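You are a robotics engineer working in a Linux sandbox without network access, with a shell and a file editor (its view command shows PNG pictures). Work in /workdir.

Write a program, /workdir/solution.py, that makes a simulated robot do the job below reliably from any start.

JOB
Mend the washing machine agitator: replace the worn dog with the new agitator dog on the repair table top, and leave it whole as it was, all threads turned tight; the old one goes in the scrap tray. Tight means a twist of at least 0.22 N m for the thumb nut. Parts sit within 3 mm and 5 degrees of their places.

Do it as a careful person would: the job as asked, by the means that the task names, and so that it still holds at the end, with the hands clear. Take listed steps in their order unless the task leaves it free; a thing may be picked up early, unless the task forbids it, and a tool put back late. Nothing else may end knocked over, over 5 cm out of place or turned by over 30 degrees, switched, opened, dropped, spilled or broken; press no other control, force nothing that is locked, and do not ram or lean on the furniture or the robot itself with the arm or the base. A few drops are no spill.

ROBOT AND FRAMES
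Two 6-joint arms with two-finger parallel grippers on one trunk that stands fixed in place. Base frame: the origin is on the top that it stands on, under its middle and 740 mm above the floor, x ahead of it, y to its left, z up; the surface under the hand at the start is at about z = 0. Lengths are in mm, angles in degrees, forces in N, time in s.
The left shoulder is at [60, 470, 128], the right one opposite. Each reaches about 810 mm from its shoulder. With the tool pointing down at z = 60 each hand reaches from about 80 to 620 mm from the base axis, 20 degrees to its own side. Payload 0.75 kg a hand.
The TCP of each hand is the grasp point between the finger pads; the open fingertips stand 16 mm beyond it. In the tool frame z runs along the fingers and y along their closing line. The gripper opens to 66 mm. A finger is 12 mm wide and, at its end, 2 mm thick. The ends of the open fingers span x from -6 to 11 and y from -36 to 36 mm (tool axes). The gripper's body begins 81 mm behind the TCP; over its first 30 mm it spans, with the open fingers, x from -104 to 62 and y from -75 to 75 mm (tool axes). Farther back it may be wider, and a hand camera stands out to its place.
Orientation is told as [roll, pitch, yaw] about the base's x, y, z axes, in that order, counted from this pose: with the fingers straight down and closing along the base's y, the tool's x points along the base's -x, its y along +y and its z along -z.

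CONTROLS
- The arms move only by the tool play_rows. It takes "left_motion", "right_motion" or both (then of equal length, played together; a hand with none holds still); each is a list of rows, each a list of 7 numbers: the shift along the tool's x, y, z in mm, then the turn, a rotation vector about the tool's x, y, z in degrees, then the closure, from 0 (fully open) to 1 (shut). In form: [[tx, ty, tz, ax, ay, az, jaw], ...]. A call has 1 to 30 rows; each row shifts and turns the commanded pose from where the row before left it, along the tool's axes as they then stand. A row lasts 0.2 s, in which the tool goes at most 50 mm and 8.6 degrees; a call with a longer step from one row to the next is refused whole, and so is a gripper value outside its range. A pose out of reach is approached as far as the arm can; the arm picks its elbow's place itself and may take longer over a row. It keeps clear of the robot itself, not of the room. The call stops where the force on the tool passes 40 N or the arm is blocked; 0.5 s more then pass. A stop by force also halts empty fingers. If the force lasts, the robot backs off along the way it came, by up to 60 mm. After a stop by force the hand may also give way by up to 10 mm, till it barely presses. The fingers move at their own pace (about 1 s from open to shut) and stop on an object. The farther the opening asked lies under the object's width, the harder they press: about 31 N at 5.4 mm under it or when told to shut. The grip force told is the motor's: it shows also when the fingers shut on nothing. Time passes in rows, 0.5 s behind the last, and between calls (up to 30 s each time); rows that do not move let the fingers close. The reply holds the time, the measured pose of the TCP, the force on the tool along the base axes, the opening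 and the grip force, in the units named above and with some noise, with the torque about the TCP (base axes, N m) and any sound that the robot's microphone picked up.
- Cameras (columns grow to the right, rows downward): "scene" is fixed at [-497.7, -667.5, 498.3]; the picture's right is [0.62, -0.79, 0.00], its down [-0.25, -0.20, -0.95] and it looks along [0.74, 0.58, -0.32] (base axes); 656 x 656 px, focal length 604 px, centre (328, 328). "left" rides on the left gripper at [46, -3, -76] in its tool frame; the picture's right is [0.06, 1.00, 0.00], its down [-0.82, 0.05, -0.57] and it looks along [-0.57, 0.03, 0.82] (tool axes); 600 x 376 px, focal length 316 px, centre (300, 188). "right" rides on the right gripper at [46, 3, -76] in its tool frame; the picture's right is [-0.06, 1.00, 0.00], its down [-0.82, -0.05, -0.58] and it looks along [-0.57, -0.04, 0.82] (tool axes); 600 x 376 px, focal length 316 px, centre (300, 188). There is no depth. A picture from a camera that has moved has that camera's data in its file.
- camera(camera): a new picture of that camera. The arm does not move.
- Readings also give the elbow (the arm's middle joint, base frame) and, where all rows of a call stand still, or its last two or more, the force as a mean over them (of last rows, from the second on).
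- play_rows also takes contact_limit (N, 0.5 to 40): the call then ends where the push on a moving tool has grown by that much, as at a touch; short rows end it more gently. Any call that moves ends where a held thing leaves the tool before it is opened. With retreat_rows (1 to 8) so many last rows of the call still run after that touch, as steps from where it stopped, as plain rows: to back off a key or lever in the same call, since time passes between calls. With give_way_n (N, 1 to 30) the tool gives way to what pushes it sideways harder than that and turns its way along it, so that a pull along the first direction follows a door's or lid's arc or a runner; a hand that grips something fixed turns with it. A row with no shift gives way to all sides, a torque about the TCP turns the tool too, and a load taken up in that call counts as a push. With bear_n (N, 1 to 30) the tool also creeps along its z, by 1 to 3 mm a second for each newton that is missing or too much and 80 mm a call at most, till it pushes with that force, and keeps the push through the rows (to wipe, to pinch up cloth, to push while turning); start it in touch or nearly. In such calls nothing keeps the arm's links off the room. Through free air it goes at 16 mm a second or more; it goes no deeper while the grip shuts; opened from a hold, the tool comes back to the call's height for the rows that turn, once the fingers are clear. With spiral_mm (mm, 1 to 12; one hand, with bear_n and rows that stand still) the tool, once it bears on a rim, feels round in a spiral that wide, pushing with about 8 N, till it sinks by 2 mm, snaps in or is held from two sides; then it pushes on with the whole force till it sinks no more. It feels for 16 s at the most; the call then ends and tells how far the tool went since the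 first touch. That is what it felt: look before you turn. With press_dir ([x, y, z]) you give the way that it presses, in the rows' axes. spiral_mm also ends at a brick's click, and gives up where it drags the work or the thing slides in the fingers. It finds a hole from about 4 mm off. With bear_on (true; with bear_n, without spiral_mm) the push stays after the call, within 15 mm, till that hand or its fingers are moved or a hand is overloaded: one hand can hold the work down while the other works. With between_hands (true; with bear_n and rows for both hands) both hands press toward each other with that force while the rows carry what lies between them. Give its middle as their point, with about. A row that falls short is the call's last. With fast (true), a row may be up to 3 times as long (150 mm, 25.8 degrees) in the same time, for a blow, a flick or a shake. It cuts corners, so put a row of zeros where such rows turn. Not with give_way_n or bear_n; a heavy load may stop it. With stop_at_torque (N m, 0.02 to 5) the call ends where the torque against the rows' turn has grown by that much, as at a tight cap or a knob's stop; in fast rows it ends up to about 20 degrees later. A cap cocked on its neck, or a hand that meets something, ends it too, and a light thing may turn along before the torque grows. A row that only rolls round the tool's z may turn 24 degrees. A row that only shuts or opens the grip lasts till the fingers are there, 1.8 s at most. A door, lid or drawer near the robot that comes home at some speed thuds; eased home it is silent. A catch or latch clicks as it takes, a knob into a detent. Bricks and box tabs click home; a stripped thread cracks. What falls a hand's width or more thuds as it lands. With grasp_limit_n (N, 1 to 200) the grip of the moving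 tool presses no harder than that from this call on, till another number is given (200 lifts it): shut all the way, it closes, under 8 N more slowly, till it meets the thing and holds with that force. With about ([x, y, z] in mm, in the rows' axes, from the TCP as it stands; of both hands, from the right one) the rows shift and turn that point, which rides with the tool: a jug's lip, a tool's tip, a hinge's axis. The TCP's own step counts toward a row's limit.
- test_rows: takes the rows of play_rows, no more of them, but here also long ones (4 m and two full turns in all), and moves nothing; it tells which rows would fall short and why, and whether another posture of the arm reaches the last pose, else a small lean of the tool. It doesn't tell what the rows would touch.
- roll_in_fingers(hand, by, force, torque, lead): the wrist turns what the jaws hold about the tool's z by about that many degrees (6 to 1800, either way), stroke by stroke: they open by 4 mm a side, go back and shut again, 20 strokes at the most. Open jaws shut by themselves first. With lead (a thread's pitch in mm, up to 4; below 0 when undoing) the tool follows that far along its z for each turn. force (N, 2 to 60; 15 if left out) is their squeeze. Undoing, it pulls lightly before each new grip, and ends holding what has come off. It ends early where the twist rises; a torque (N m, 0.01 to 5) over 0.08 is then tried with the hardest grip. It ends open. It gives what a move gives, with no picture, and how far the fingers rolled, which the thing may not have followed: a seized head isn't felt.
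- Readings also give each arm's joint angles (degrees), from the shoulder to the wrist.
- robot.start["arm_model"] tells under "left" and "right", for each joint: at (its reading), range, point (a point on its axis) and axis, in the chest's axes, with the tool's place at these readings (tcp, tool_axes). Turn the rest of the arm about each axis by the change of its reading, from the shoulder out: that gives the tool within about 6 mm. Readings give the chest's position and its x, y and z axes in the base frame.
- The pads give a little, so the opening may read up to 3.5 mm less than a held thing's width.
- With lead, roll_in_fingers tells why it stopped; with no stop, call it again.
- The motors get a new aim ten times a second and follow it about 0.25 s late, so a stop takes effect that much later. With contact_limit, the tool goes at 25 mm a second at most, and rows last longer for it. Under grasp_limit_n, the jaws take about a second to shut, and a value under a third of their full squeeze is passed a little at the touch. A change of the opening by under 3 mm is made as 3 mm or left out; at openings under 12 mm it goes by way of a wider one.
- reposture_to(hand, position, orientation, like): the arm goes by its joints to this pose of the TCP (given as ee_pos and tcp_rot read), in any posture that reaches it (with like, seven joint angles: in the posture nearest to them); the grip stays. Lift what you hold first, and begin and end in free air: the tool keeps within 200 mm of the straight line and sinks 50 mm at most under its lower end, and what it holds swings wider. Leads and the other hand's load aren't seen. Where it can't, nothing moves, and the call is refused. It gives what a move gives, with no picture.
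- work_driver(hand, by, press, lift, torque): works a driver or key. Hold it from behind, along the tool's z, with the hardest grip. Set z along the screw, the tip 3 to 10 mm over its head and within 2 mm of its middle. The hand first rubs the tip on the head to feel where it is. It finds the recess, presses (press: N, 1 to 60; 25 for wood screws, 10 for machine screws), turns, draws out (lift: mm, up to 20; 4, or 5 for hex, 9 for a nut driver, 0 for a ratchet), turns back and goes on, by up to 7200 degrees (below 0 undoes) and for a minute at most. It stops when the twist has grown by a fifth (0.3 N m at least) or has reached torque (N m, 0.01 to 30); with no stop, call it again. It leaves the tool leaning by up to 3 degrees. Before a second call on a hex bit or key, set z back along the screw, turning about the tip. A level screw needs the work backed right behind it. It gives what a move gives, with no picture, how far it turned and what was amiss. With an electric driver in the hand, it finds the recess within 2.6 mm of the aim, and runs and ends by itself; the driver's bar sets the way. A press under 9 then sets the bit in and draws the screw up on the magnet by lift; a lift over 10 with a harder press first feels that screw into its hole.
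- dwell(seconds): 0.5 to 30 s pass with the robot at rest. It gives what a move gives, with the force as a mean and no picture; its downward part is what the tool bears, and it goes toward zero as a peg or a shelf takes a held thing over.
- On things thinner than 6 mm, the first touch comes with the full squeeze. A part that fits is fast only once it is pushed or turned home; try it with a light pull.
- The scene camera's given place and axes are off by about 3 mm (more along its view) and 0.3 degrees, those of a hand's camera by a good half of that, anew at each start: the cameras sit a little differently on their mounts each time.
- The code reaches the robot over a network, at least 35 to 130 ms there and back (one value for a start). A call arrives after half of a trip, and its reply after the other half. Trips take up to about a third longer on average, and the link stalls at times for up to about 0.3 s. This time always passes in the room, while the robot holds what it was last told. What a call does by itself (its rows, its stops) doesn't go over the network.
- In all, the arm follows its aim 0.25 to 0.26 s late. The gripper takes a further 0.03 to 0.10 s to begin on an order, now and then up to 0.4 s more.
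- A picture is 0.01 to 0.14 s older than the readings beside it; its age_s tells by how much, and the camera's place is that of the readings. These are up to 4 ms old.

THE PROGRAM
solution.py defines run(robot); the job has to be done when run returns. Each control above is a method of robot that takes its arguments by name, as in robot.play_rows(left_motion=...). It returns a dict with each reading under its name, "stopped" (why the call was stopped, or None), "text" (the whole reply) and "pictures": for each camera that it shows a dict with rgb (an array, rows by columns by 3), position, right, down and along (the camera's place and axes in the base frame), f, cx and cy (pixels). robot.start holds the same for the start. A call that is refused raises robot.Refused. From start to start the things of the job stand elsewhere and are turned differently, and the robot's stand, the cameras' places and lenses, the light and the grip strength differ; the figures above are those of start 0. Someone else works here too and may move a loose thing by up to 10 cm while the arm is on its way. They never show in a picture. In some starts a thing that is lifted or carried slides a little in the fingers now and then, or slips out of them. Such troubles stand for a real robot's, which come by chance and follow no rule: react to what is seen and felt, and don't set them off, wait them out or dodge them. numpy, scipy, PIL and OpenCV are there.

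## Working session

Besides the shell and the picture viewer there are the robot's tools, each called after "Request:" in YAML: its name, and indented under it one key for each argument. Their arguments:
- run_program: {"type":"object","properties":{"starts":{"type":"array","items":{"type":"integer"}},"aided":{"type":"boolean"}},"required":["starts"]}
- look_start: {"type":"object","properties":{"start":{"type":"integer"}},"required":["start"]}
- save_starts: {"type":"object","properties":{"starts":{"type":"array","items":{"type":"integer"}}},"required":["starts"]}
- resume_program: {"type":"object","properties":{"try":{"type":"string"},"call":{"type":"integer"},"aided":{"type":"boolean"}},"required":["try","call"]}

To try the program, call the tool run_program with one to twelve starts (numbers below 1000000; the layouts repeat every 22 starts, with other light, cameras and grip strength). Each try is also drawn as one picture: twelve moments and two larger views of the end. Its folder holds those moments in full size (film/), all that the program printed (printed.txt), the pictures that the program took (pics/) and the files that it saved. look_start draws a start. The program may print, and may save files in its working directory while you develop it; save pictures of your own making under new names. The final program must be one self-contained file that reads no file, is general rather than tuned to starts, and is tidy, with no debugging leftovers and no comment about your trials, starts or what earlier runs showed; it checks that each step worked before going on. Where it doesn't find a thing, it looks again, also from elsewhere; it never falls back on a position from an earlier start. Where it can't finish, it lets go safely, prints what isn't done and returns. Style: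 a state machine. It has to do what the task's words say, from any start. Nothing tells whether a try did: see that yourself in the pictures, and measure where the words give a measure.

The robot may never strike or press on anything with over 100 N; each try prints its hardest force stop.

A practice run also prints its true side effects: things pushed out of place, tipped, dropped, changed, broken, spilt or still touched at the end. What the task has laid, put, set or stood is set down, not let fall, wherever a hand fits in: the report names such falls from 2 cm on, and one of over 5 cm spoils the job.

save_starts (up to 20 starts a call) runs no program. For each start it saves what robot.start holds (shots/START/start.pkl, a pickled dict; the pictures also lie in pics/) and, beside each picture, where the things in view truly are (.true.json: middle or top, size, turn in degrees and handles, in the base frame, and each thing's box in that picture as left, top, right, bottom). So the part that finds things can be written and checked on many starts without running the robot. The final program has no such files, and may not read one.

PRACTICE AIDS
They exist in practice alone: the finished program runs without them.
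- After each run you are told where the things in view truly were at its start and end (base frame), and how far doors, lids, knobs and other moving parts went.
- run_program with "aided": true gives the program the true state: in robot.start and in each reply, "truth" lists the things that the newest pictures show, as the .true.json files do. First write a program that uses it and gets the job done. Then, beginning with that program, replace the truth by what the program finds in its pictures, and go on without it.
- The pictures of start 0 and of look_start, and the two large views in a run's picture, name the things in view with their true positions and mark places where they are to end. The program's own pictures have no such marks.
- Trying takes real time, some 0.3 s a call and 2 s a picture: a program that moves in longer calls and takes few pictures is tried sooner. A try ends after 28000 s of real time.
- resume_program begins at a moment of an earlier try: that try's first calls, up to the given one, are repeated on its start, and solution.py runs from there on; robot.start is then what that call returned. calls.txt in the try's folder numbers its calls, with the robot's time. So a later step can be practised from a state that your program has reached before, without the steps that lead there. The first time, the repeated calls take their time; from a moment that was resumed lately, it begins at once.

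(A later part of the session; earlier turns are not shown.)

```bash
cd /workdir; cat src/g_room.py
```

```text
# ---------------------------------------------------------------- the things on the table

CLEAR_OF_STUD = 222.  # the height of a part's bottom when it is lifted off the agitator
HOVER = 35.  # how far above its aim a hand pauses to look
LEANS = np.unique(np.outer([-1, 1], [0, 15, 30, 40, 47, 53, 60, 75, 90, 110, 130]))
TABLE = lattice(np.arange(-60, 760, 20), span(700, 20), [0])


class Thing:
    """Its shape is what a camera sees, its bulk what an arm keeps away from. It has a pose while it is known to
    stand on the table. It is sought at each of the yaws, or as it was turned, then fitted by each of its sides,
    give or take twirl. Its flanks are its poses when it has fallen over, first on its side."""

    sides, flanks = (0,), ()

    def __init__(self, name, shape, bulk, radius, yaws=None, twirl=0.):
        self.name, self.shape, self.bulk, self.radius, self.yaws, self.twirl = name, shape, bulk, radius, yaws, twirl
        self.pose = None


class Part(Thing):
    """The fingers open to opening, take it at the height grip and then read width. On the agitator its bottom lies
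    at the height seat, give or take the play, and it meets nothing above the height gate."""

    play, likeness = shifts(0, 1, 9, 0.25), 0.4

    def __init__(self, name, shape, radius, height, grip, width, opening, seat, gate):
        super().__init__(name, shape, Shape(rings=[(0, radius, 0, height)]), radius)
        self.grip, self.width, self.opening, self.seat, self.gate = grip, width, opening, shift(z=seat), gate
        self.hull = np.vstack([[0, 0, 0], circle(radius, 0, 30)[::2, :3], circle(radius, 0.7 * height, 30)[::2, :3]])
        self.grasps, self.skews = np.arange(0, 360, 30), np.zeros(12)
        self.seated_holds, self.berth = self.holds(self.grasps), None
        self.flanks = ([shift(z=radius) @ turn(1, 90) @ shift(z=-height / 2)] * (height > radius)
                       + [shift(z=height) @ turn(1, 180)] * (radius < 20))

    def holds(self, yaws, leans=(0,)):
        """Its poses in the frame of a tool that grips it at these yaws and leans."""
        yaw, lean = lattice(yaws, leans).T
        height = self.grip - 9 + 3 * np.sin(np.radians(2 * abs(lean))).clip(0)
        return inv(shift(z=height) @ turn(2, yaw) @ turn(1, lean) @ DOWN @ shift(z=-9))

    def loose_holds(self, pose):
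        """All holds by which it may be taken up from the pose, and what speaks against each. Fallen over, it is taken
        high enough to spare the table; a big part leaves the fingers no room beyond 75 degrees."""
        leans = LEANS[(abs(LEANS) <= 75) | (self.radius < 20)]
        holds = self.holds(self.grasps + self.skews, leans)
        lack = (13 - (pose @ inv(holds) @ shift(z=9))[:, 2, 3]).clip(0) * lies(pose)
        return holds @ inv(pose) @ shift(z=-lack) @ pose, np.repeat(abs(self.skews) / 4, len(leans))


class Dog(Part):
    """In its pocket it is held upright with the camera outside, or leaning out with the camera inside. Off the table
    it may be taken somewhat askew, if need be."""

    play = shifts(1.5, 0.5)

    def __init__(self, name, shape, sides, likeness):
        super().__init__(name, shape, radius=12, height=22, grip=27, width=17.3, opening=32, seat=112, gate=121)
        self.sides, self.likeness, self.seat, self.twirl = sides, likeness, POCKETS[0], 45
        self.grasps, self.skews = lattice(np.arange(0, 360, 90), [0, -17, 17]).T
        self.flanks[:1] = shift(z=9) @ turn(1, 90) @ turn(2, sides) @ shift(z=-11)
        self.seated_holds = np.vstack([self.holds([180]), self.holds([0], [30])])


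class Agitator:
    """The base, turned as its carrier is, with the parts that are on it."""

    name, radius, yaws, sides, flanks = 'agitator', 110, None, (0,), ()

    def __init__(self, *parts):
        self.parts, self.pose = list(parts), None

    def has(self, name):
        return any(part.name == name for part in self.parts)

    def without(self, *left_out):
        """What shows of it, but for the dog that is changed; the sleeve hides the carrier, and the cup the nut."""
        hidden = ['new dog', 'worn dog'] + ['nut'] * self.has('cup')
        shown = [part.shape.at(part.seat) for part in self.parts if part not in left_out and part.name not in hidden]
        return sum(shown, BASE + (STUD if self.has('sleeve') else CARRIER))

    @property
    def shape(self):
        return self.without()

    @property
    def bulk(self):
        base = Shape(rings=[(0, 110, 0, 22), (0, 88, 0, 42), (0, 62, 0, 60), (0, 42, 0, 134), (0, 25, 0, 210)])
        return sum((part.bulk.at(part.seat) for part in self.parts), base)

    @property
    def twirl(self):
        return 0 if self.has('sleeve') else 45


Move = collections.namedtuple('Move', 'effort arm hold goal')


class Room:
    """What is known of the things on the table, and where that lets the arms go."""

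    def __init__(self):
        self.cup = Part('cup', CUP, radius=42, height=73, grip=71, width=28, opening=54, seat=161, gate=185)
        self.nut = Part('nut', NUT, radius=17, height=18, grip=20, width=32.5, opening=48, seat=176, gate=213)
        self.retainer = Part('retainer', RETAINER, radius=45, height=20, grip=24, width=38.4, opening=51, seat=156,
                             gate=213)
        self.sleeve = Part('sleeve', SLEEVE, radius=62, height=96, grip=99, width=46.2, opening=66, seat=60, gate=140)
        self.sleeve.flanks = [shift(z=53) @ turn(1, 107) @ shift(z=-48)]  # on its auger, the neck slopes down
        self.worn_dog = Dog('worn dog', WORN_DOG, sides=(0, 90), likeness=0.4)
        self.new_dog = Dog('new dog', NEW_DOG, sides=(0, 90, 180, 270), likeness=0.65)
        self.agitator = Agitator(self.worn_dog, self.sleeve, self.retainer, self.nut, self.cup)
        self.tray = Thing('scrap tray', TRAY, block((-65, 65), (-50, 50), 0, 22), 65, range(0, 180, 30), 23)
        self.leaflet = Thing('leaflet', LEAFLET, LEAFLET, 210, range(-120, -59, 10), 8)
        self.clutter = TABLE[:1]  # the points of the table that were not seen to be bare
        self.table, self.wall = TABLE, 560.  # the points of the table, and how far ahead the wall behind it stands
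        self.lane = None  # the poses through which the agitator is slid

    @staticmethod
    def bare(views):
        return np.max([view.sample(view.tone(WOOD), view.pixels(TABLE)[None])[0] for view in views], 0) > 0.1

    def note_table(self, views):
        """The table ends where hardly any wood is seen."""
        inside, bare = np.ones(len(TABLE), bool), self.bare(views)
        for along in TABLE.T[:2]:
            lines, counts = np.unique(along[bare], return_counts=True)
            lines = lines[counts > counts.max() / 4]
            inside &= (along >= lines.min()) & (along <= lines.max())
        self.table, self.wall = TABLE[inside], TABLE[inside, 0].max() - 10

    def note_clutter(self, views):
        self.clutter = TABLE[~self.bare(views) & (apart(shift(*TABLE.T), self.agitator.pose) > 150)]

    def standing(self, *ignored):
        things = (self.agitator, self.tray, self.leaflet, self.cup, self.nut, self.retainer, self.sleeve,
                  self.worn_dog, self.new_dog)
        return [thing for thing in things if thing.pose is not None and thing not in ignored]

    def place_of(self, part):
        return self.agitator.pose @ part.seat if part in self.agitator.parts else part.pose

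    def blockers(self, view, *ignored):
        """The shapes that may hide something from the view, with their poses."""
        load = [(view.arm.load.shape, view.tool @ view.arm.hold)] if view.arm.load else []
        return FIXTURES + load + [(thing.shape, thing.pose) for thing in self.standing(*ignored)]

    def distance(self, points, *ignored):
        bulks = FIXTURES + [(thing.bulk, thing.pose) for thing in self.standing(*ignored)]
        return np.min([self.wall - points[..., 0], *(bulk.distance(carry(inv(at), points)) for bulk, at in bulks)], 0)

    def clearance(self, arm, joints, gap, *ignored, load=None, low=1.):
        """How near each posture comes to anything. The height of the fingers' ends counts low times over."""
        middles, radii = arm.balls(joints, gap, load)
        table = (middles[..., 2] - radii) * np.where(radii < 15, low, 1) + 5 * (radii > 0)
        return np.minimum(self.distance(middles, *ignored) - radii, table).min(-1)

    def effort(self, arm, tools, gap, *ignored):
        """How awkward each pose of the tool is; infinite where the arm cannot take it."""
        joints = arm.solve(tools)
        leeway = arm.leeway(joints)
        room = np.zeros(leeway.shape)
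        room[leeway > 0] = self.clearance(arm, joints[leeway > 0], gap, *ignored, low=8)
        effort = (3 * ramp(leeway, 14, 0) ** 2 + 10 * ramp(room, 45, 5) ** 2 + abs(joints[..., 5]) / 600
                  + (180 - tilt_of(tools)) / 20 + 3 * ramp(tilt_of(tools), 150, 125) ** 2)
        for blocked in arm.shunned:
            effort += 6 * ramp(norm(joints - blocked, axis=-1), 50, 10)
        return np.where(room > 5, effort, np.inf)

    @staticmethod
    def hover(pose, hold):
        """Where the tool waits above a pose of a part: on the agitator, clear of the stud."""
        height = pose[..., 2, 3] * ~lies(pose)
        return shift(z=np.maximum(HOVER, (CLEAR_OF_STUD - height) * (height > 45))) @ pose @ inv(hold)

    def handling(self, arm, part, poses, holds, *ignored):
        """For each pose of the part and each hold, the effort of taking it up or setting it down there."""
        poses = poses[:, None]
        return np.maximum(*(self.effort(arm, tools, part.opening, part, *ignored)
                            for tools in (poses @ inv(holds), self.hover(poses, holds))))

    def headroom(self, arm):
        """How far the hand has to rise to get clear of things."""
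        heights = np.arange(0, 210, 10)
        joints = arm.solve(shift(z=heights) @ arm.pose)
        room = self.clearance(arm, joints, arm.gap, load=arm.load).clip(None, 20)
        return heights[np.where(arm.leeway(joints) > 0, room, -np.inf).argmax()]

    def spots(self, part, step=25):
        """Bare places on the table for the part, and how cramped each is."""
        places = lattice(np.arange(40, 520, step), span(610, step), [0])
        places = places[norm(abs(places) - [60, 470, 0], axis=1) > HOUSING + 33]
        room = np.minimum(self.distance(places, part), cKDTree(self.clutter).query(places)[0]) - part.radius
        poses = shift(*places[room > 16].T)[:, None] @ turn(2, np.arange(0, 360, 60))
        return poses.reshape(-1, 4, 4), np.repeat(4 * ramp(room[room > 16], 70, 16) ** 2, 6)

    def parking(self, part, near, count=None):
        """So many of the best spots for the part to wait on, and their costs."""
        spots, cramped = self.spots(part)
        costs = cramped / 4 + apart(spots, near) / 20 + 40 * self.in_lane(part, spots)
        best = np.argsort(costs)[:count]
        return spots[best], costs[best]

    def in_lane(self, part, poses):
        """Whether the agitator would meet the part there; only the cup is off while it is slid."""
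        gaps = apart(poses[..., None, :, :], self.lane).min(-1) - self.agitator.radius - part.radius
        return (gaps < 25) & (part is self.cup)

    def plan(self, arms, part, goals, costs=0., within=None):
        """The next move that brings the part to one of the goals within the tray or the agitator, or on the table;
        where no hand can do it in one, a move to a spot on the way. A hand that holds the part goes on with it."""
        on_stud, moves, ways = part in self.agitator.parts and part is not self.cup, [], []
        for arm in arms:
            if arm.load is part:
                holds, take = arm.hold[None], np.zeros(1)
            elif any(other.load is part for other in arms):
                continue
            else:
                holds, take = (part.seated_holds, 0) if on_stud else part.loose_holds(self.place_of(part))
                take = take + self.handling(arm, part, self.place_of(part)[None], holds, self.support(part))[0]
            holds, take = holds[take < np.inf], take[take < np.inf]
            if len(holds):
                ways.append((arm, holds, take))
                effort = take + self.finish(arm, part, goals, holds, within) + np.reshape(costs, (-1, 1))
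                moves.append(cheapest(effort, arm, holds, goals))
        if within and all(move.effort > 9 for move in moves):
            spots, onward = self.spots(part, 45)
            every = part.holds(np.unique(part.grasps), span(30, 30))
            onward = onward + apart(spots, goals[0]) / 200
            onward = onward + np.min([(self.handling(arm, part, spots, every)
                                       + self.finish(arm, part, goals, every, within).min(0)).min(1)
                                      for arm in arms], 0)
            spots, onward = spots[onward < np.inf], onward[onward < np.inf]
            for arm, holds, take in ways:
                effort = take + self.handling(arm, part, spots, holds) + onward[:, None] + 5
                moves.append(cheapest(effort, arm, holds, spots))
        return best_of(moves, f'no hand can bring the {part.name} to its place')

    def righting(self, arms, part):
        """The goals for a part that has fallen over, and their costs: upright, or else handily on its side."""
        spots, costs = self.spots(part, 45)
        costs += apart(spots, part.pose) / 100
        lying, holds = shift(z=4) @ spots @ part.flanks[0], part.holds([0, 180], (-47, 47))
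        onward = costs + 12 + np.min([self.handling(arm, part, lying, holds).min(1) for arm in arms], 0)
        best, rolls = np.argsort(onward)[:200], turn(2, np.unique(part.grasps))
        lying = (lying[best, None] @ rolls).reshape(-1, 4, 4)
        return np.vstack([spots, lying]), np.r_[costs, np.repeat(onward[best], len(rolls))]

    def support(self, part):
        """What the part stands in."""
        if part in self.agitator.parts:
            return self.agitator
        return self.tray if apart(part.pose, self.tray.pose) < 50 else None

    def finish(self, arm, part, goals, holds, within):
        """The effort of each goal with each hold; on the agitator only holds like the part's seated ones will do."""
        effort = self.handling(arm, part, goals, holds, within)
        if within is self.agitator:
            axes = np.einsum('hij,sij->hs', holds[:, :3, :3], part.seated_holds[:, :3, :3])
            effort[:, axes.max(1) < 1 + 2 * np.cos(np.radians(14))] = np.inf
        return effort

    def seating(self, arm, part):
        """The easiest way for the arm to hold the part on its seat."""
        goals = (self.agitator.pose @ part.seat)[None]
        effort = self.handling(arm, part, goals, part.seated_holds, self.agitator)
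        return best_of([cheapest(effort, arm, part.seated_holds, goals)], f'no hand can reach the {part.name}')

    def track(self, goal):
        """The poses of the agitator on its straight way to the goal."""
        start = self.agitator.pose
        return nudge(start, np.linspace(0, 1, 7)[:, None] * offset(goal, start) * [1, 1, 0, 0, 0, 0])

    def hauling(self, arms, part, goal):
        """The best way to slide the agitator by the part straight to the goal."""
        poses, holds = self.track(goal) @ part.seat, part.holds(np.arange(0, 360, 15), span(40, 10))
        return best_of([cheapest(self.handling(arm, part, poses, holds, self.agitator).max(0, keepdims=True), arm,
                                 holds, [goal]) for arm in arms], 'no hand can slide the agitator')

    def workplace(self, arms):
        """The arm that is to work on the agitator, and where that should stand for it. The parts get their berths."""
        home, options = self.agitator.pose, []
        for arm in arms:
            poses = nudge(home, shifts(280, 10))
            poses = poses[self.distance(poses[:, :3, 3], self.agitator) > self.agitator.radius + 16]
            effort = self.handling(arm, self.sleeve, poses @ self.sleeve.seat, self.sleeve.holds(span(120, 120)),
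                                   self.agitator).min(1) + apart(poses, home) / 70 + (apart(poses, home) > 0)
            poses, effort = poses[effort < np.inf], effort[effort < np.inf]
            # All round the stud the hand must have room, and but for the wrist's roll reach the pockets.
            pockets = turn(2, np.arange(0, 360, 30)) @ POCKETS[0] @ inv(self.worn_dog.seated_holds[0])
            joints = arm.solve(poses[:, None] @ pockets)
            leeway = arm.leeway(joints * [1, 1, 1, 1, 1, 0]).min(1)
            room = self.clearance(arm, joints, self.nut.opening, self.agitator).min(1)
            effort += 4 * ramp(leeway, 8, 0) ** 2 + 6 * ramp(room, 45, 10) ** 2
            options += [(effort[i], arm, poses[i]) for i in np.flatnonzero((leeway > 1) & (room > 10))]
        tried, plans = [], []
        for effort, arm, pose in sorted(options, key=lambda option: option[0]):
            if len(plans) < 4 and len(tried) < 20 and all(apart(pose, other) > 35 for other in tried):
                tried.append(pose)
                room = self.distance(self.track(pose)[:, :3, 3], self.agitator) - self.agitator.radius
                if room.min() < min(12, room[0] - 1):
                    continue
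                with contextlib.suppress(Blocked):
                    effort += sum(self.hauling(arms, part, pose).effort for part in (self.nut, self.cup)) / 2
                    carrying, berths = self.rehearse(arms, arm, pose)
                    plans.append((effort + 6 * ramp(room[1:].min(), 60, 10) ** 2 + carrying / 3, arm, pose, berths))
        if not plans:
            raise Failure('there is no place where a hand can work on the agitator')
        _, arm, pose, berths = min(plans, key=lambda plan: plan[0])
        self.lane = self.track(pose)
        for part in self.agitator.parts:
            part.berth = berths.get(part.name)
        return arm, pose

    def rehearse(self, arms, worker, pose):
        """The effort of all the carrying if the agitator stood at the pose, and the parts' berths. The biggest part
        chooses first; the middle of the table stays free for passing things from hand to hand. The cup comes off
        before the agitator is slid, so it must wait out of the way."""
        room, effort, berths = copy.deepcopy(self), 0., {}
        room.lane = self.track(pose)
        for part in (room.sleeve, room.retainer, room.nut, room.cup):
            room.agitator.pose = room.lane[0 if part is room.cup else -1]
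            spots, costs = room.spots(part)
            costs += (3 * ramp(abs(spots[:, 1, 3]), 240, 80) + 4 * ramp(apart(spots, room.new_dog.pose), 170, 70)
                      + apart(spots, pose) / 300)
            if part is room.cup:
                costs += np.minimum(room.handling(worker, part, spots, part.seated_holds[::3]).min(1), 10)
                costs[room.in_lane(part, spots)] = np.inf
            move = room.plan(arms if part is room.cup else [worker], part, spots[costs < np.inf], costs[costs < np.inf])
            room.agitator.parts.remove(part)
            part.pose, berths[part.name], effort = move.goal, move.goal, effort + move.effort
        room.agitator.pose = pose
        effort += room.plan(arms, room.worn_dog, *room.scrap(), room.tray).effort
        return effort + room.plan(arms, room.new_dog, pose @ POCKETS, 0, room.agitator).effort, berths

    def seek(self, thing, shape, views):
        """All places for the thing, and how well the colours there agree with the shape's in the views."""
        step = np.clip(thing.radius / 4, 8, 20)
        places = lattice(np.arange(-60, self.wall, step), span(700, step), [0])
        places = places[cKDTree(self.table).query(places)[0] < 50]
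        places = places[self.distance(places, thing) > min(thing.radius / 2, 30)]
        yaws = thing.yaws or [0 if thing.pose is None else yaw_of(thing.pose)]
        middles, scores = places + [0, 0, shape.skin[:, 2].mean()], np.zeros((len(places), len(yaws)))
        poses = shift(*places.T)[:, None] @ turn(2, yaws)
        for view in views:
            eye = view.pose[:3, 3]
            behind = eye + (middles - eye) * eye[2] / (eye[2] - middles[:, 2:])
            seen = view.open_to(behind, shift(), self.blockers(view, thing))
            seen &= norm(view.pixels(middles) - view.centre, axis=1) < 450
            scores[seen] += view.colour(shape, poses[seen].reshape(-1, 4, 4)).clip(0).reshape(-1, len(yaws))
        return poses.reshape(-1, 4, 4), scores.ravel()

    def scrap(self):
        """The goals for the worn dog in the tray, and their costs; it may lie there as it has fallen."""
        places = lattice([-20, 0, 20], [0], [4], np.arange(0, 360, 30))
        goals, costs = self.tray.pose @ upright(*places.T), abs(places[:, 0]) / 20
        flanks = self.worn_dog.flanks
        return np.vstack([goals, *(goals @ flank for flank in flanks)]), np.r_[costs, np.tile(costs + 4, len(flanks))]

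    def vantage(self, arm, thing, point, distances, tried, lowest=110., aim=17.):
        """The effort and pose of the tool for a good look at the point, unlike those from the postures tried."""
        yaw, lean, distance = lattice(np.arange(0, 360, 20), span(45, 15), distances).T
        sight = arm.eye[:3, 3] + distance[:, None] * turn(1, -aim)[:3, 2]
        tools = shift(*point) @ turn(2, yaw) @ turn(1, lean) @ DOWN @ shift(*-sight.T)
        joints, eyes = arm.solve(tools), (tools @ arm.eye)[:, None, :3, 3]
        effort = self.effort(arm, tools, WIDEST) + distance / 100 + 5 * ramp(abs(joints[:, 3]), 35, 60)
        effort += 10 * (self.distance(point + (eyes - point) * np.linspace(0.1, 1, 16)[:, None], thing).min(1) < 5)
        for other in tried:
            effort += 8 * ramp(norm((joints - other) * [1, 1, 1, 1.5, 1.5, 0.5], axis=1), 80, 0)
        effort = np.where((tools[:, 2, 3] > lowest) & (effort < np.inf), effort, np.inf)
        return effort.min(), tools[effort.argmin()]

    def route(self, arm, goal):
        """The legs of a way to the goal: straight there if that is clear, else up or in, across, and down."""
        def detours(pose):
            out = pose[:2, 3] - arm.shoulder[:2, 3]
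            straight = shift(*pose[:3, 3]) @ turn(2, yaw_of(pose)) @ DOWN
            for height, radius in lattice([0, 160, 270, 315, 350, 400], [900, 420, 320, 220]):
                step = [*out * (min(radius / norm(out), 1) - 1), max(height - pose[2, 3], 0)]
                if any(step):
                    yield shift(*step) @ (pose if radius > 500 else straight)

        def safety(legs):
            path = np.vstack([arm.joints, *legs])
            if arm.leeway(path).min() < min(0, *arm.leeway(path[[0, -1]]) - 0.5):
                return -np.inf
            path = np.linspace(path[:-1], path[1:], 2).reshape(-1, 6)
            path = np.vstack([path, (path[:len(path) // 2] + path[len(path) // 2:]) / 2])
            places = arm.tool(path)[:, :3, 3]
            ends = np.minimum(*(norm(places - pose[:3, 3], axis=1) for pose in (start, goal)))
            room = self.clearance(arm, path, arm.gap, load=arm.load)
            return min((room + np.maximum(28 - 0.15 * ends, 0)).min(), 30)

        start = arm.pose
        if safety([arm.arc(start, goal)]) >= 30:
            return [arm.arc(start, goal)]
        ups = [(start, [])] + [(via, [arm.line(start, via)]) for via in detours(start)]
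        downs = [(goal, [])] + [(via, [arm.line(via, goal)]) for via in detours(goal)]
        ups, downs = ([(via, legs) for via, legs in ends if not legs or arm.leeway(legs[0]).min() > -1]
                      for ends in (ups, downs))
        ways = sorted((up + [arm.arc(top, far)] + down for top, up in ups for far, down in downs),
                      key=lambda legs: sum(map(len, legs)) + 2 * len(legs))
        best = (12, None)
        for legs in ways:
            best = max(best, (safety(legs), legs), key=lambda way: way[0])
            if best[0] >= 30:
                break
        if not best[1]:
            raise Blocked(f'there is no clear way for the {arm.side} arm')
        return best[1]


def cheapest(efforts, arm, holds, goals):
    """The move of least effort, from a table of goals by holds."""
    if not efforts.size:
        return Move(np.inf, arm, None, None)
    goal, hold = np.unravel_index(efforts.argmin(), efforts.shape)
    return Move(efforts[goal, hold], arm, holds[hold], goals[goal])


def best_of(moves, trouble):
    if all(move.effort == np.inf for move in moves):
        raise Blocked(trouble)
    return min(moves, key=lambda move: move.effort)
```

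```bash
cd /workdir; cat src/h_scout.py src/i_fitter.py
```

```text
# ---------------------------------------------------------------- moving about and looking

class Scout:
    """Finds the things and keeps track of them. Only one arm at a time is away from its rest."""

    def __init__(self, robot):
        self.arms = [Arm(robot, side) for side in ('left', 'right')]
        self.room = Room()
        self.agitator = self.room.agitator
        self.calibration = Calibration(self.arms)

    def fly(self, arm, goal):
        for leg in self.room.route(arm, goal):
            arm.follow(leg)

    def rest(self, arm):
        goal = upright(260, 470 * arm.sign, 360) @ DOWN
        if norm(offset(arm.pose, goal)[:3]) > 50:
            self.fly(arm, goal)

    def travel(self, arm, goal):
        for other in self.arms:
            if other is not arm:
                self.rest(other)
        self.fly(arm, goal)

    def sweep(self, arm):
        """Looks all round from high up, and learns the table's colour."""
        views = []
        for yaw in arm.sign * np.arange(105, -196, -60):
            self.travel(arm, upright(245, 250 * arm.sign, 350, yaw) @ shift(-80) @ DOWN)
            views.append(arm.look())
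        near = TABLE[(abs(TABLE[:, 0] - 220) < 230) & (abs(TABLE[:, 1]) < 550)]
        hues = np.vstack([view.sample(view.hues(), view.pixels(near)[None])[0][view.shows(near, ())] for view in views])
        hues = hues[hues[:, 2] > np.median(hues[:, 2]) - 0.7]
        arm.wood = np.median(hues[hues[:, 0] > np.percentile(hues[:, 0], 40)], 0).astype(np.float32)
        return views

    def guess(self, thing, shape, views):
        poses, scores = self.room.seek(thing, shape, views)
        thing.pose = poses[scores.argmax()]

    def learn(self, views):
        """Calibrates on the views that show most of the agitator first; those that fail get a second turn."""
        shape, stand = self.agitator.shape, self.calibration.stands[-1]
        views = sorted(views, key=lambda view: -len(view.edges(shape, stand)[0]))
        for _ in range(min(len(views), 2)):
            views = [view for view in views if not self.calibration.add(view, shape)]
        self.agitator.pose = self.calibration.stands[-1]
        return len(views)

    def circle_agitator(self, arm, count, lowest):
        """Calibrates the arm on count views of the agitator from postures as unlike as may be."""
        views = []
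        while count:
            if len(views) == 10:
                raise Failure(f'the {arm.side} camera cannot make out the agitator')
            middle, tried = self.agitator.pose[:3, 3] + [0, 0, 130], [view.joints for view in views]
            self.travel(arm, self.room.vantage(arm, self.agitator, middle, (250, 320, 410, 530, 680), tried, lowest)[1])
            views.append(arm.look())
            count -= not self.learn(views[-1:])
        return views

    def look_at(self, thing, point, distance, views):
        """A view of the point, by the hand that is best placed, unlike the earlier views."""
        lowest = 320 if thing in (self.agitator, self.room.leaflet) else 140
        options = []
        for arm in self.arms:
            tried = [view.joints for view in views if view.arm is arm]
            options.append((*self.room.vantage(arm, thing, point, distance * np.array([1, 1.3, 1.7, 2.2]), tried,
                                               lowest), arm))
        effort, pose, arm = min(options, key=lambda option: option[0])
        if effort == np.inf:
            return None
        self.travel(arm, pose)
        return arm.look()

    def sight(self, view, thing, guess, reach, turned=True, flanks=()):
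        """Takes the thing's pose from the view; tells whether the view showed it within reach of the guess, or plainly
        lying there on one of the flanks. The knurled nut has fewer clean edges than the rest."""
        def plain(fit):
            return (fit.edges > (0.52 if thing is self.room.nut else 0.7)
                    and view.shows(carry(fit.pose, thing.shape.skin[:, :3]), blockers).mean() > 0.6)

        blockers, twirl = self.room.blockers(view, thing), max(thing.twirl, 15 * lies(guess))
        if turned:
            fits = [view.find(thing.shape, guess @ turn(2, side), reach, twirl, blockers) for side in thing.sides]
        else:
            fits = [view.find(thing.shape, guess, within, min(twirl, 4), blockers) for within in (reach, 4)]
        best = max(fits, key=lambda fit: fit.merit + 0.08 * (fit is fits[0]))
        if best.edges < 0.75:
            fits = [view.find(thing.shape, upright(*guess[:2, 3], 0, yaw) @ flank, reach, 23, blockers)
                    for flank in flanks for yaw in range(0, 360, 45)]
            best = max([best, *filter(plain, fits)], key=lambda fit: fit.merit + 0.02 * (fit is best))
        if best.good:
            thing.pose = settled(best.pose)
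        return best.good

    def inspect(self, arm, thing, turned=True):
        """Measures the thing afresh from where the arm stands; unless it may be turned, its yaw is nearly known."""
        view = arm.look()
        if not self.sight(view, thing, thing.pose, 14, turned):
            raise Lost(thing, 'is not where it was')
        return view

    def locate(self, thing, earlier=()):
        """Finds the thing by its colours, and makes sure by a close look. As long as it does not show, the hands
        look at what they have not seen of the table, nearest first to where it was."""
        origin = upright(250, 0) if thing.pose is None else thing.pose
        middle, views, refuted = thing.shape.skin[:, :3].mean(0), [], []
        if lies(origin):
            origin = upright(*carry(origin, middle[None])[0, :2])
        unseen = self.room.table[np.argsort(apart(shift(*self.room.table.T), origin))]
        unseen = unseen[self.room.distance(unseen, thing) > 15]

        def likeliest():
            poses, scores = self.room.seek(thing, thing.shape, [*earlier, *views])
            scores *= sum(apart(poses, pose) < 30 for pose in refuted) < 2
            return poses[scores.argmax()] if scores.max() > 0.2 else None

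        guess, flanks = (likeliest(), ()) if earlier else (origin, thing.flanks)
        while len(views) < 14 and len(unseen):
            if guess is None:
                view = self.look_at(thing, unseen[0], 350, views)
                unseen = unseen[norm(unseen - unseen[0], axis=1) > 60]
            else:
                view = self.look_at(thing, carry(guess, middle[None])[0], 150 + 1.5 * thing.radius, views)
                refuted.append(guess)
            if view:
                views.append(view)
                unseen = unseen[~view.shows(unseen, self.room.blockers(view, thing))]
                if guess is not None and self.sight(view, thing, guess, 12 + thing.radius / 2, True, flanks):
                    return views
            guess = likeliest()
        raise Failure(f'the {thing.name} cannot be found')

    def gauge(self, view, part):
        """How far the part lies above its place on the agitator, or None if it is not there."""
        place, blockers = self.agitator.pose @ part.seat, [(self.agitator.without(part), self.agitator.pose)]
        pose = view.search(part.shape, place, part.play, 0.5, blockers, span(part.twirl / 15, 3))
        fit = view.refine(part.shape, pose, pose, (1, 1, 0.3, 1, 1, 0.1 + part.twirl / 15), blockers)
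        return pose[2, 3] - place[2, 3] if fit.good and fit.edges > part.likeness else None

    def behold(self, arm):
        """Measures how the load lies in the fingers, where it may have slid down; tells whether that was seen."""
        view, part = arm.look(), arm.load
        before, steps = view.tool @ arm.hold, lattice(span(3, 1), span(1, 1), [0], [0], [0], [0])
        poses = (shift(z=np.arange(-18, 5))[:, None] @ view.tool @ twist(steps) @ arm.hold).reshape(-1, 4, 4)
        pose = poses[np.argmax(view.scores(part.shape, poses, before, 1) - norm(offset(poses, before), axis=1) / 300)]
        expected = shift(z=min(pose[2, 3] - before[2, 3] + 2, 0)) @ before
        fit = view.refine(part.shape, pose, expected, (3, 1, 2, 0.5, 1.5, 0.1 + part.twirl / 45), axes=view.tool)
        if fit.good:
            arm.hold = inv(view.tool) @ fit.pose
        return fit.good

    def mounted(self, part):
        """Looks from several sides whether the part is on the agitator, and notes what was seen."""
        agitator, place, views = self.agitator, self.agitator.pose @ part.seat, []
        others = [other for other in agitator.parts if other is not part]
        agitator.parts, part.pose = others + [part], None
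        for _ in range(3):
            view = self.look_at(agitator, place[:3, 3], 220, views)
            if view and self.sight(view, agitator, agitator.pose, 20) and self.gauge(view, part) is not None:
                return True
            views += [view] if view else []
        agitator.parts, part.pose = others, upright(*place[:2, 3], yaw=yaw_of(place))
        return False
# ---------------------------------------------------------------- handling the parts

PITCH = 1.25  # of the stud's thread
NUT_DOWN, NUT_LOOSE = 176., 183.  # the height of the nut when it is tight, and when it lies on the thread's end
FIRM_TWIST = 0.46  # N m, as read: the 0.22 asked for, the wrist's friction and a margin
PROBES = 1.3 * np.array([(0, 0), (1, 0), (-1, 0), (0, 1), (0, -1), (1, 1), (-1, -1), (1, -1), (-1, 1), (2, 0), (-2, 0)])


class Fitter(Scout):
    """Takes parts up, carries them, and sets them down or in."""

    def holder(self, part):
        return self.agitator if part in self.agitator.parts else part

    def approach(self, part, plan):
        """Takes hold of the part as the plan says. The plan is made anew till a look from above bears it out."""
        for _ in range(4):
            move, place = plan(), self.room.place_of(part)
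            move.arm.grip(part.opening)
            self.travel(move.arm, self.room.hover(place, move.hold))
            self.inspect(move.arm, self.holder(part))
            if abs(offset(self.room.place_of(part), place)).max() < 8:
                break
        arm, grasp = move.arm, self.room.place_of(part) @ inv(move.hold)
        arm.sound = None
        arm.go(shift(z=28) @ grasp)
        arm.settle(shift(z=28) @ grasp, 1.5, 3)
        if arm.lower(grasp, 7) > 7:
            raise Lost(self.holder(part), 'stops the open fingers')
        self.inspect(arm, self.holder(part), turned=False)
        self.clasp(arm, part, move.hold)
        return arm

    def clasp(self, arm, part, hold):
        place = self.room.place_of(part)
        if abs(offset(place @ inv(hold), arm.pose)).max() > 12:
            raise Lost(self.holder(part), 'has moved')
        arm.settle(place @ inv(hold), 0.7)
        arm.grip(0)
        if arm.sound == 'pop':  # the grip has jarred the cup loose; let go, it settles straight and does not jam
            arm.grip(part.opening)
            arm.grip(0)
        if abs(arm.gap - part.width) > 3.5:
            raise Lost(part, 'was missed by the fingers')
        arm.load, arm.hold = part, shift(*(inv(arm.pose) @ place - hold)[:3, 3] * [1, 0, 1]) @ hold

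    def lift(self, arm):
        """Draws the gripped part up, slowly at first; tells whether it came loose."""
        part = arm.load
        goal = self.room.hover(arm.pose @ arm.hold, arm.hold)
        if part is self.room.cup:  # it may be loose already, and the least dip would snap it home again
            arm.send((shift(z=6) @ arm.command)[None])
        if not arm.pull(LIGHT_PULL if part is self.room.nut else 25):
            return False
        if part in self.agitator.parts:
            self.agitator.parts.remove(part)
        part.pose = None
        arm.go(shift(z=8) @ arm.pose, 3, touching=True)
        arm.go(goal, 12)
        self.behold(arm)
        return True

    def take(self, part, plan):
        arm = self.approach(part, plan)
        if not self.lift(arm):
            raise Lost(part, 'is stuck')
        return arm

    def release(self, arm):
        """Opens the fingers without a jerk and takes them straight up."""
        part, goal = arm.load, self.room.hover(arm.pose @ arm.hold, arm.hold)
        arm.relax()
        arm.grip(part.opening)
        arm.go(goal, 12)

    def set_down(self, arm, place):
        """A place that turns out to be blocked is not chosen again."""
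        part = arm.load
        try:
            self.travel(arm, self.room.hover(place, arm.hold))
            self.behold(arm)
            goal = place @ inv(arm.hold)
            arm.go(shift(z=18) @ goal)
            if arm.lower(shift(z=-15) @ goal, 3) > 27:
                raise Blocked(f'the {part.name} meets something above the table')
        except Blocked:
            self.room.clutter = np.vstack([self.room.clutter, place[:3, 3]])
            raise
        part.pose = settled(arm.pose @ arm.hold)
        self.release(arm)
        self.inspect(arm, part)

    def put_aside(self, arm):
        """Sets the load down on a free spot near its berth, or else near the hand; upright, if the hold allows."""
        part, hanging = arm.load, DOWN @ arm.hold
        spots, costs = self.room.parking(part, arm.pose if part.berth is None else part.berth)
        try:
            move = self.room.plan([arm], part, spots, costs)
        except Blocked:
            spots = shift(z=4 - carry(hanging, part.hull)[:, 2].min()) @ spots @ hanging
            move = self.room.plan([arm], part, spots, costs)
        self.set_down(arm, move.goal)

    def stand_up(self, part):
        """A part that has fallen over is taken with the hand leaning one way, and set down leaning the other."""
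        for _ in range(5):
            if not lies(part.pose):
                return
            plan = functools.partial(self.room.plan, self.arms, part, *self.room.righting(self.arms, part))
            self.set_down(self.take(part, plan), plan().goal)
            self.locate(part)
        raise Failure(f'the {part.name} does not stand up')

    def fetch(self, part, goals, within):
        """Gets the part into a hand that can bring it to one of the goals, passing it by the table if need be."""
        def plan():
            return self.room.plan(self.arms, part, *goals(), within)

        for _ in range(4):
            if not any(arm.load for arm in self.arms):
                self.take(part, plan)
            move = plan()
            if apart(move.goal, within.pose) < 40:
                return move.arm
            self.set_down(move.arm, move.goal)
        raise Failure(f'the {part.name} cannot be brought to the {within.name}')

    def insert(self, arm, part, high):
        """Lowers the part onto the agitator till it rests at most high above its seat; where it meets a rim, it is
        tried again a little to the side. Only a dog is small enough to leave the agitator in view."""
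        def aim(x=0., y=0.):
            if not self.behold(arm):
                raise Lost(part, 'lies askew in the fingers')
            return self.agitator.pose @ part.seat @ inv(arm.hold) @ shift(x, y)

        gate = shift(z=part.gate - part.seat[2, 3])
        self.travel(arm, self.room.hover(self.agitator.pose @ part.seat, arm.hold))
        arm.go(gate @ aim(), 12)
        for probe in PROBES:
            if isinstance(part, Dog):
                self.inspect(arm, self.agitator)
            goal = aim(*probe)
            arm.settle(gate @ goal, 0.5, 6)
            height = arm.lower(shift(z=-8) @ goal, 2.5 if part.radius < 40 else 3.5) - 8
            if height < -4:
                raise Lost(self.agitator, f'is not under the {part.name}')
            if height < high:
                self.agitator.parts.append(part)
                return height
            arm.rise((gate @ goal - arm.pose)[2, 3], 6)
        raise Lost(self.agitator, f'does not take the {part.name}')

    def press_cup(self, arm):
        """Pushes the gripped cup down, ever harder, till it snaps home."""
        start = arm.pose
        for depth in range(3, 31, 3):
            arm.follow(arm.solve(shift(z=-depth) @ start)[None], touching=True)
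            if arm.sound == 'snap' or arm.lift > 27:
                return

    def slide(self, part, goal):
        """Slides the whole agitator along the table by the part. The hand trails, so it aims beyond the goal."""
        for _ in range(5):
            if apart(self.agitator.pose, goal) < 5:
                return
            arm = self.approach(part, lambda: self.room.hauling(self.arms, part, goal))
            end = shift(*offset(goal, self.agitator.pose)[:2]) @ arm.pose
            start, aim = arm.pose, shift(z=-1.5) @ end
            try:
                for _ in range(4):
                    arm.go(aim, 8, touching=True)
                    if apart(arm.pose, end) < 1:
                        break
                    aim = shift(*offset(end, arm.pose)[:2] * 0.8) @ aim
            finally:
                self.agitator.pose = shift(*offset(arm.pose, start)[:2]) @ self.agitator.pose
            if arm.sound == 'pop':
                arm.relax()
                self.press_cup(arm)
            self.release(arm)
            self.inspect(arm, self.agitator)
        raise Failure('the agitator does not slide into place')

    def nut_hold(self, arm, roll):
        """The move by which the arm holds the nut on the stud with its wrist at that roll."""
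        nut = self.room.nut
        holds = nut.holds(np.arange(0, 360, 5))
        rolls = arm.solve(self.agitator.pose @ nut.seat @ inv(holds))[:, 5]
        return cheapest(abs(rolls - roll)[None], arm, holds, [None])

    def regrip_nut(self, arm, roll):
        """Lets the nut go, rolls the wrist, and takes the nut again where it is seen; tells its height."""
        nut = self.room.nut
        arm.relax()
        arm.grip(nut.opening)
        arm.spin(roll - arm.joints[5])
        height = self.gauge(self.inspect(arm, self.agitator), nut)
        if height is None:
            raise Lost(nut, 'is not seen on the stud')
        nut.seat = shift(z=height) @ nut.seat
        self.clasp(arm, nut, nut.holds([yaw_of(arm.pose) - yaw_of(self.agitator.pose)])[0])
        return nut.seat[2, 3]

    def turn_nut(self, arm, angle, press, **options):
        """Turns the gripped nut, bearing on it by press; tells whether a stop ended that."""
        nut, roll = self.room.nut, arm.joints[5]
        arm.go(shift(z=-press) @ arm.pose, touching=True)
        stopped = arm.spin(angle, angle * PITCH / 360, **options)
        nut.seat = shift(z=max(nut.seat[2, 3] - (arm.joints[5] - roll) * PITCH / 360, NUT_DOWN))
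        return stopped

    def tighten_nut(self, arm):
        """Turns the nut on by small steps, bearing on it so that the base stays; tells whether the twist got firm."""
        self.turn_nut(arm, 20, 4, step=2.5)
        for _ in range(5):
            if arm.torque < FIRM_TWIST:
                arm.spin(7, step=2.5)
        return arm.torque > FIRM_TWIST - 0.07

    def free(self, arm):
        """Leaves the hand open and clear of everything; a loose part in it is set down."""
        part = arm.load
        if part and arm.gap < part.width - 6:
            arm.load = None
            if part not in self.agitator.parts:
                part.pose = upright(*arm.pose[:2, 3], yaw=yaw_of(arm.pose @ arm.hold))
        elif part in self.agitator.parts:
            self.release(arm)
        if not arm.load and arm.gap < 60:
            arm.grip(arm.gap + 12)
        if self.room.headroom(arm):
            arm.rise(self.room.headroom(arm), 10)
        if arm.load:
            self.put_aside(arm)
        arm.grip(WIDEST)
```

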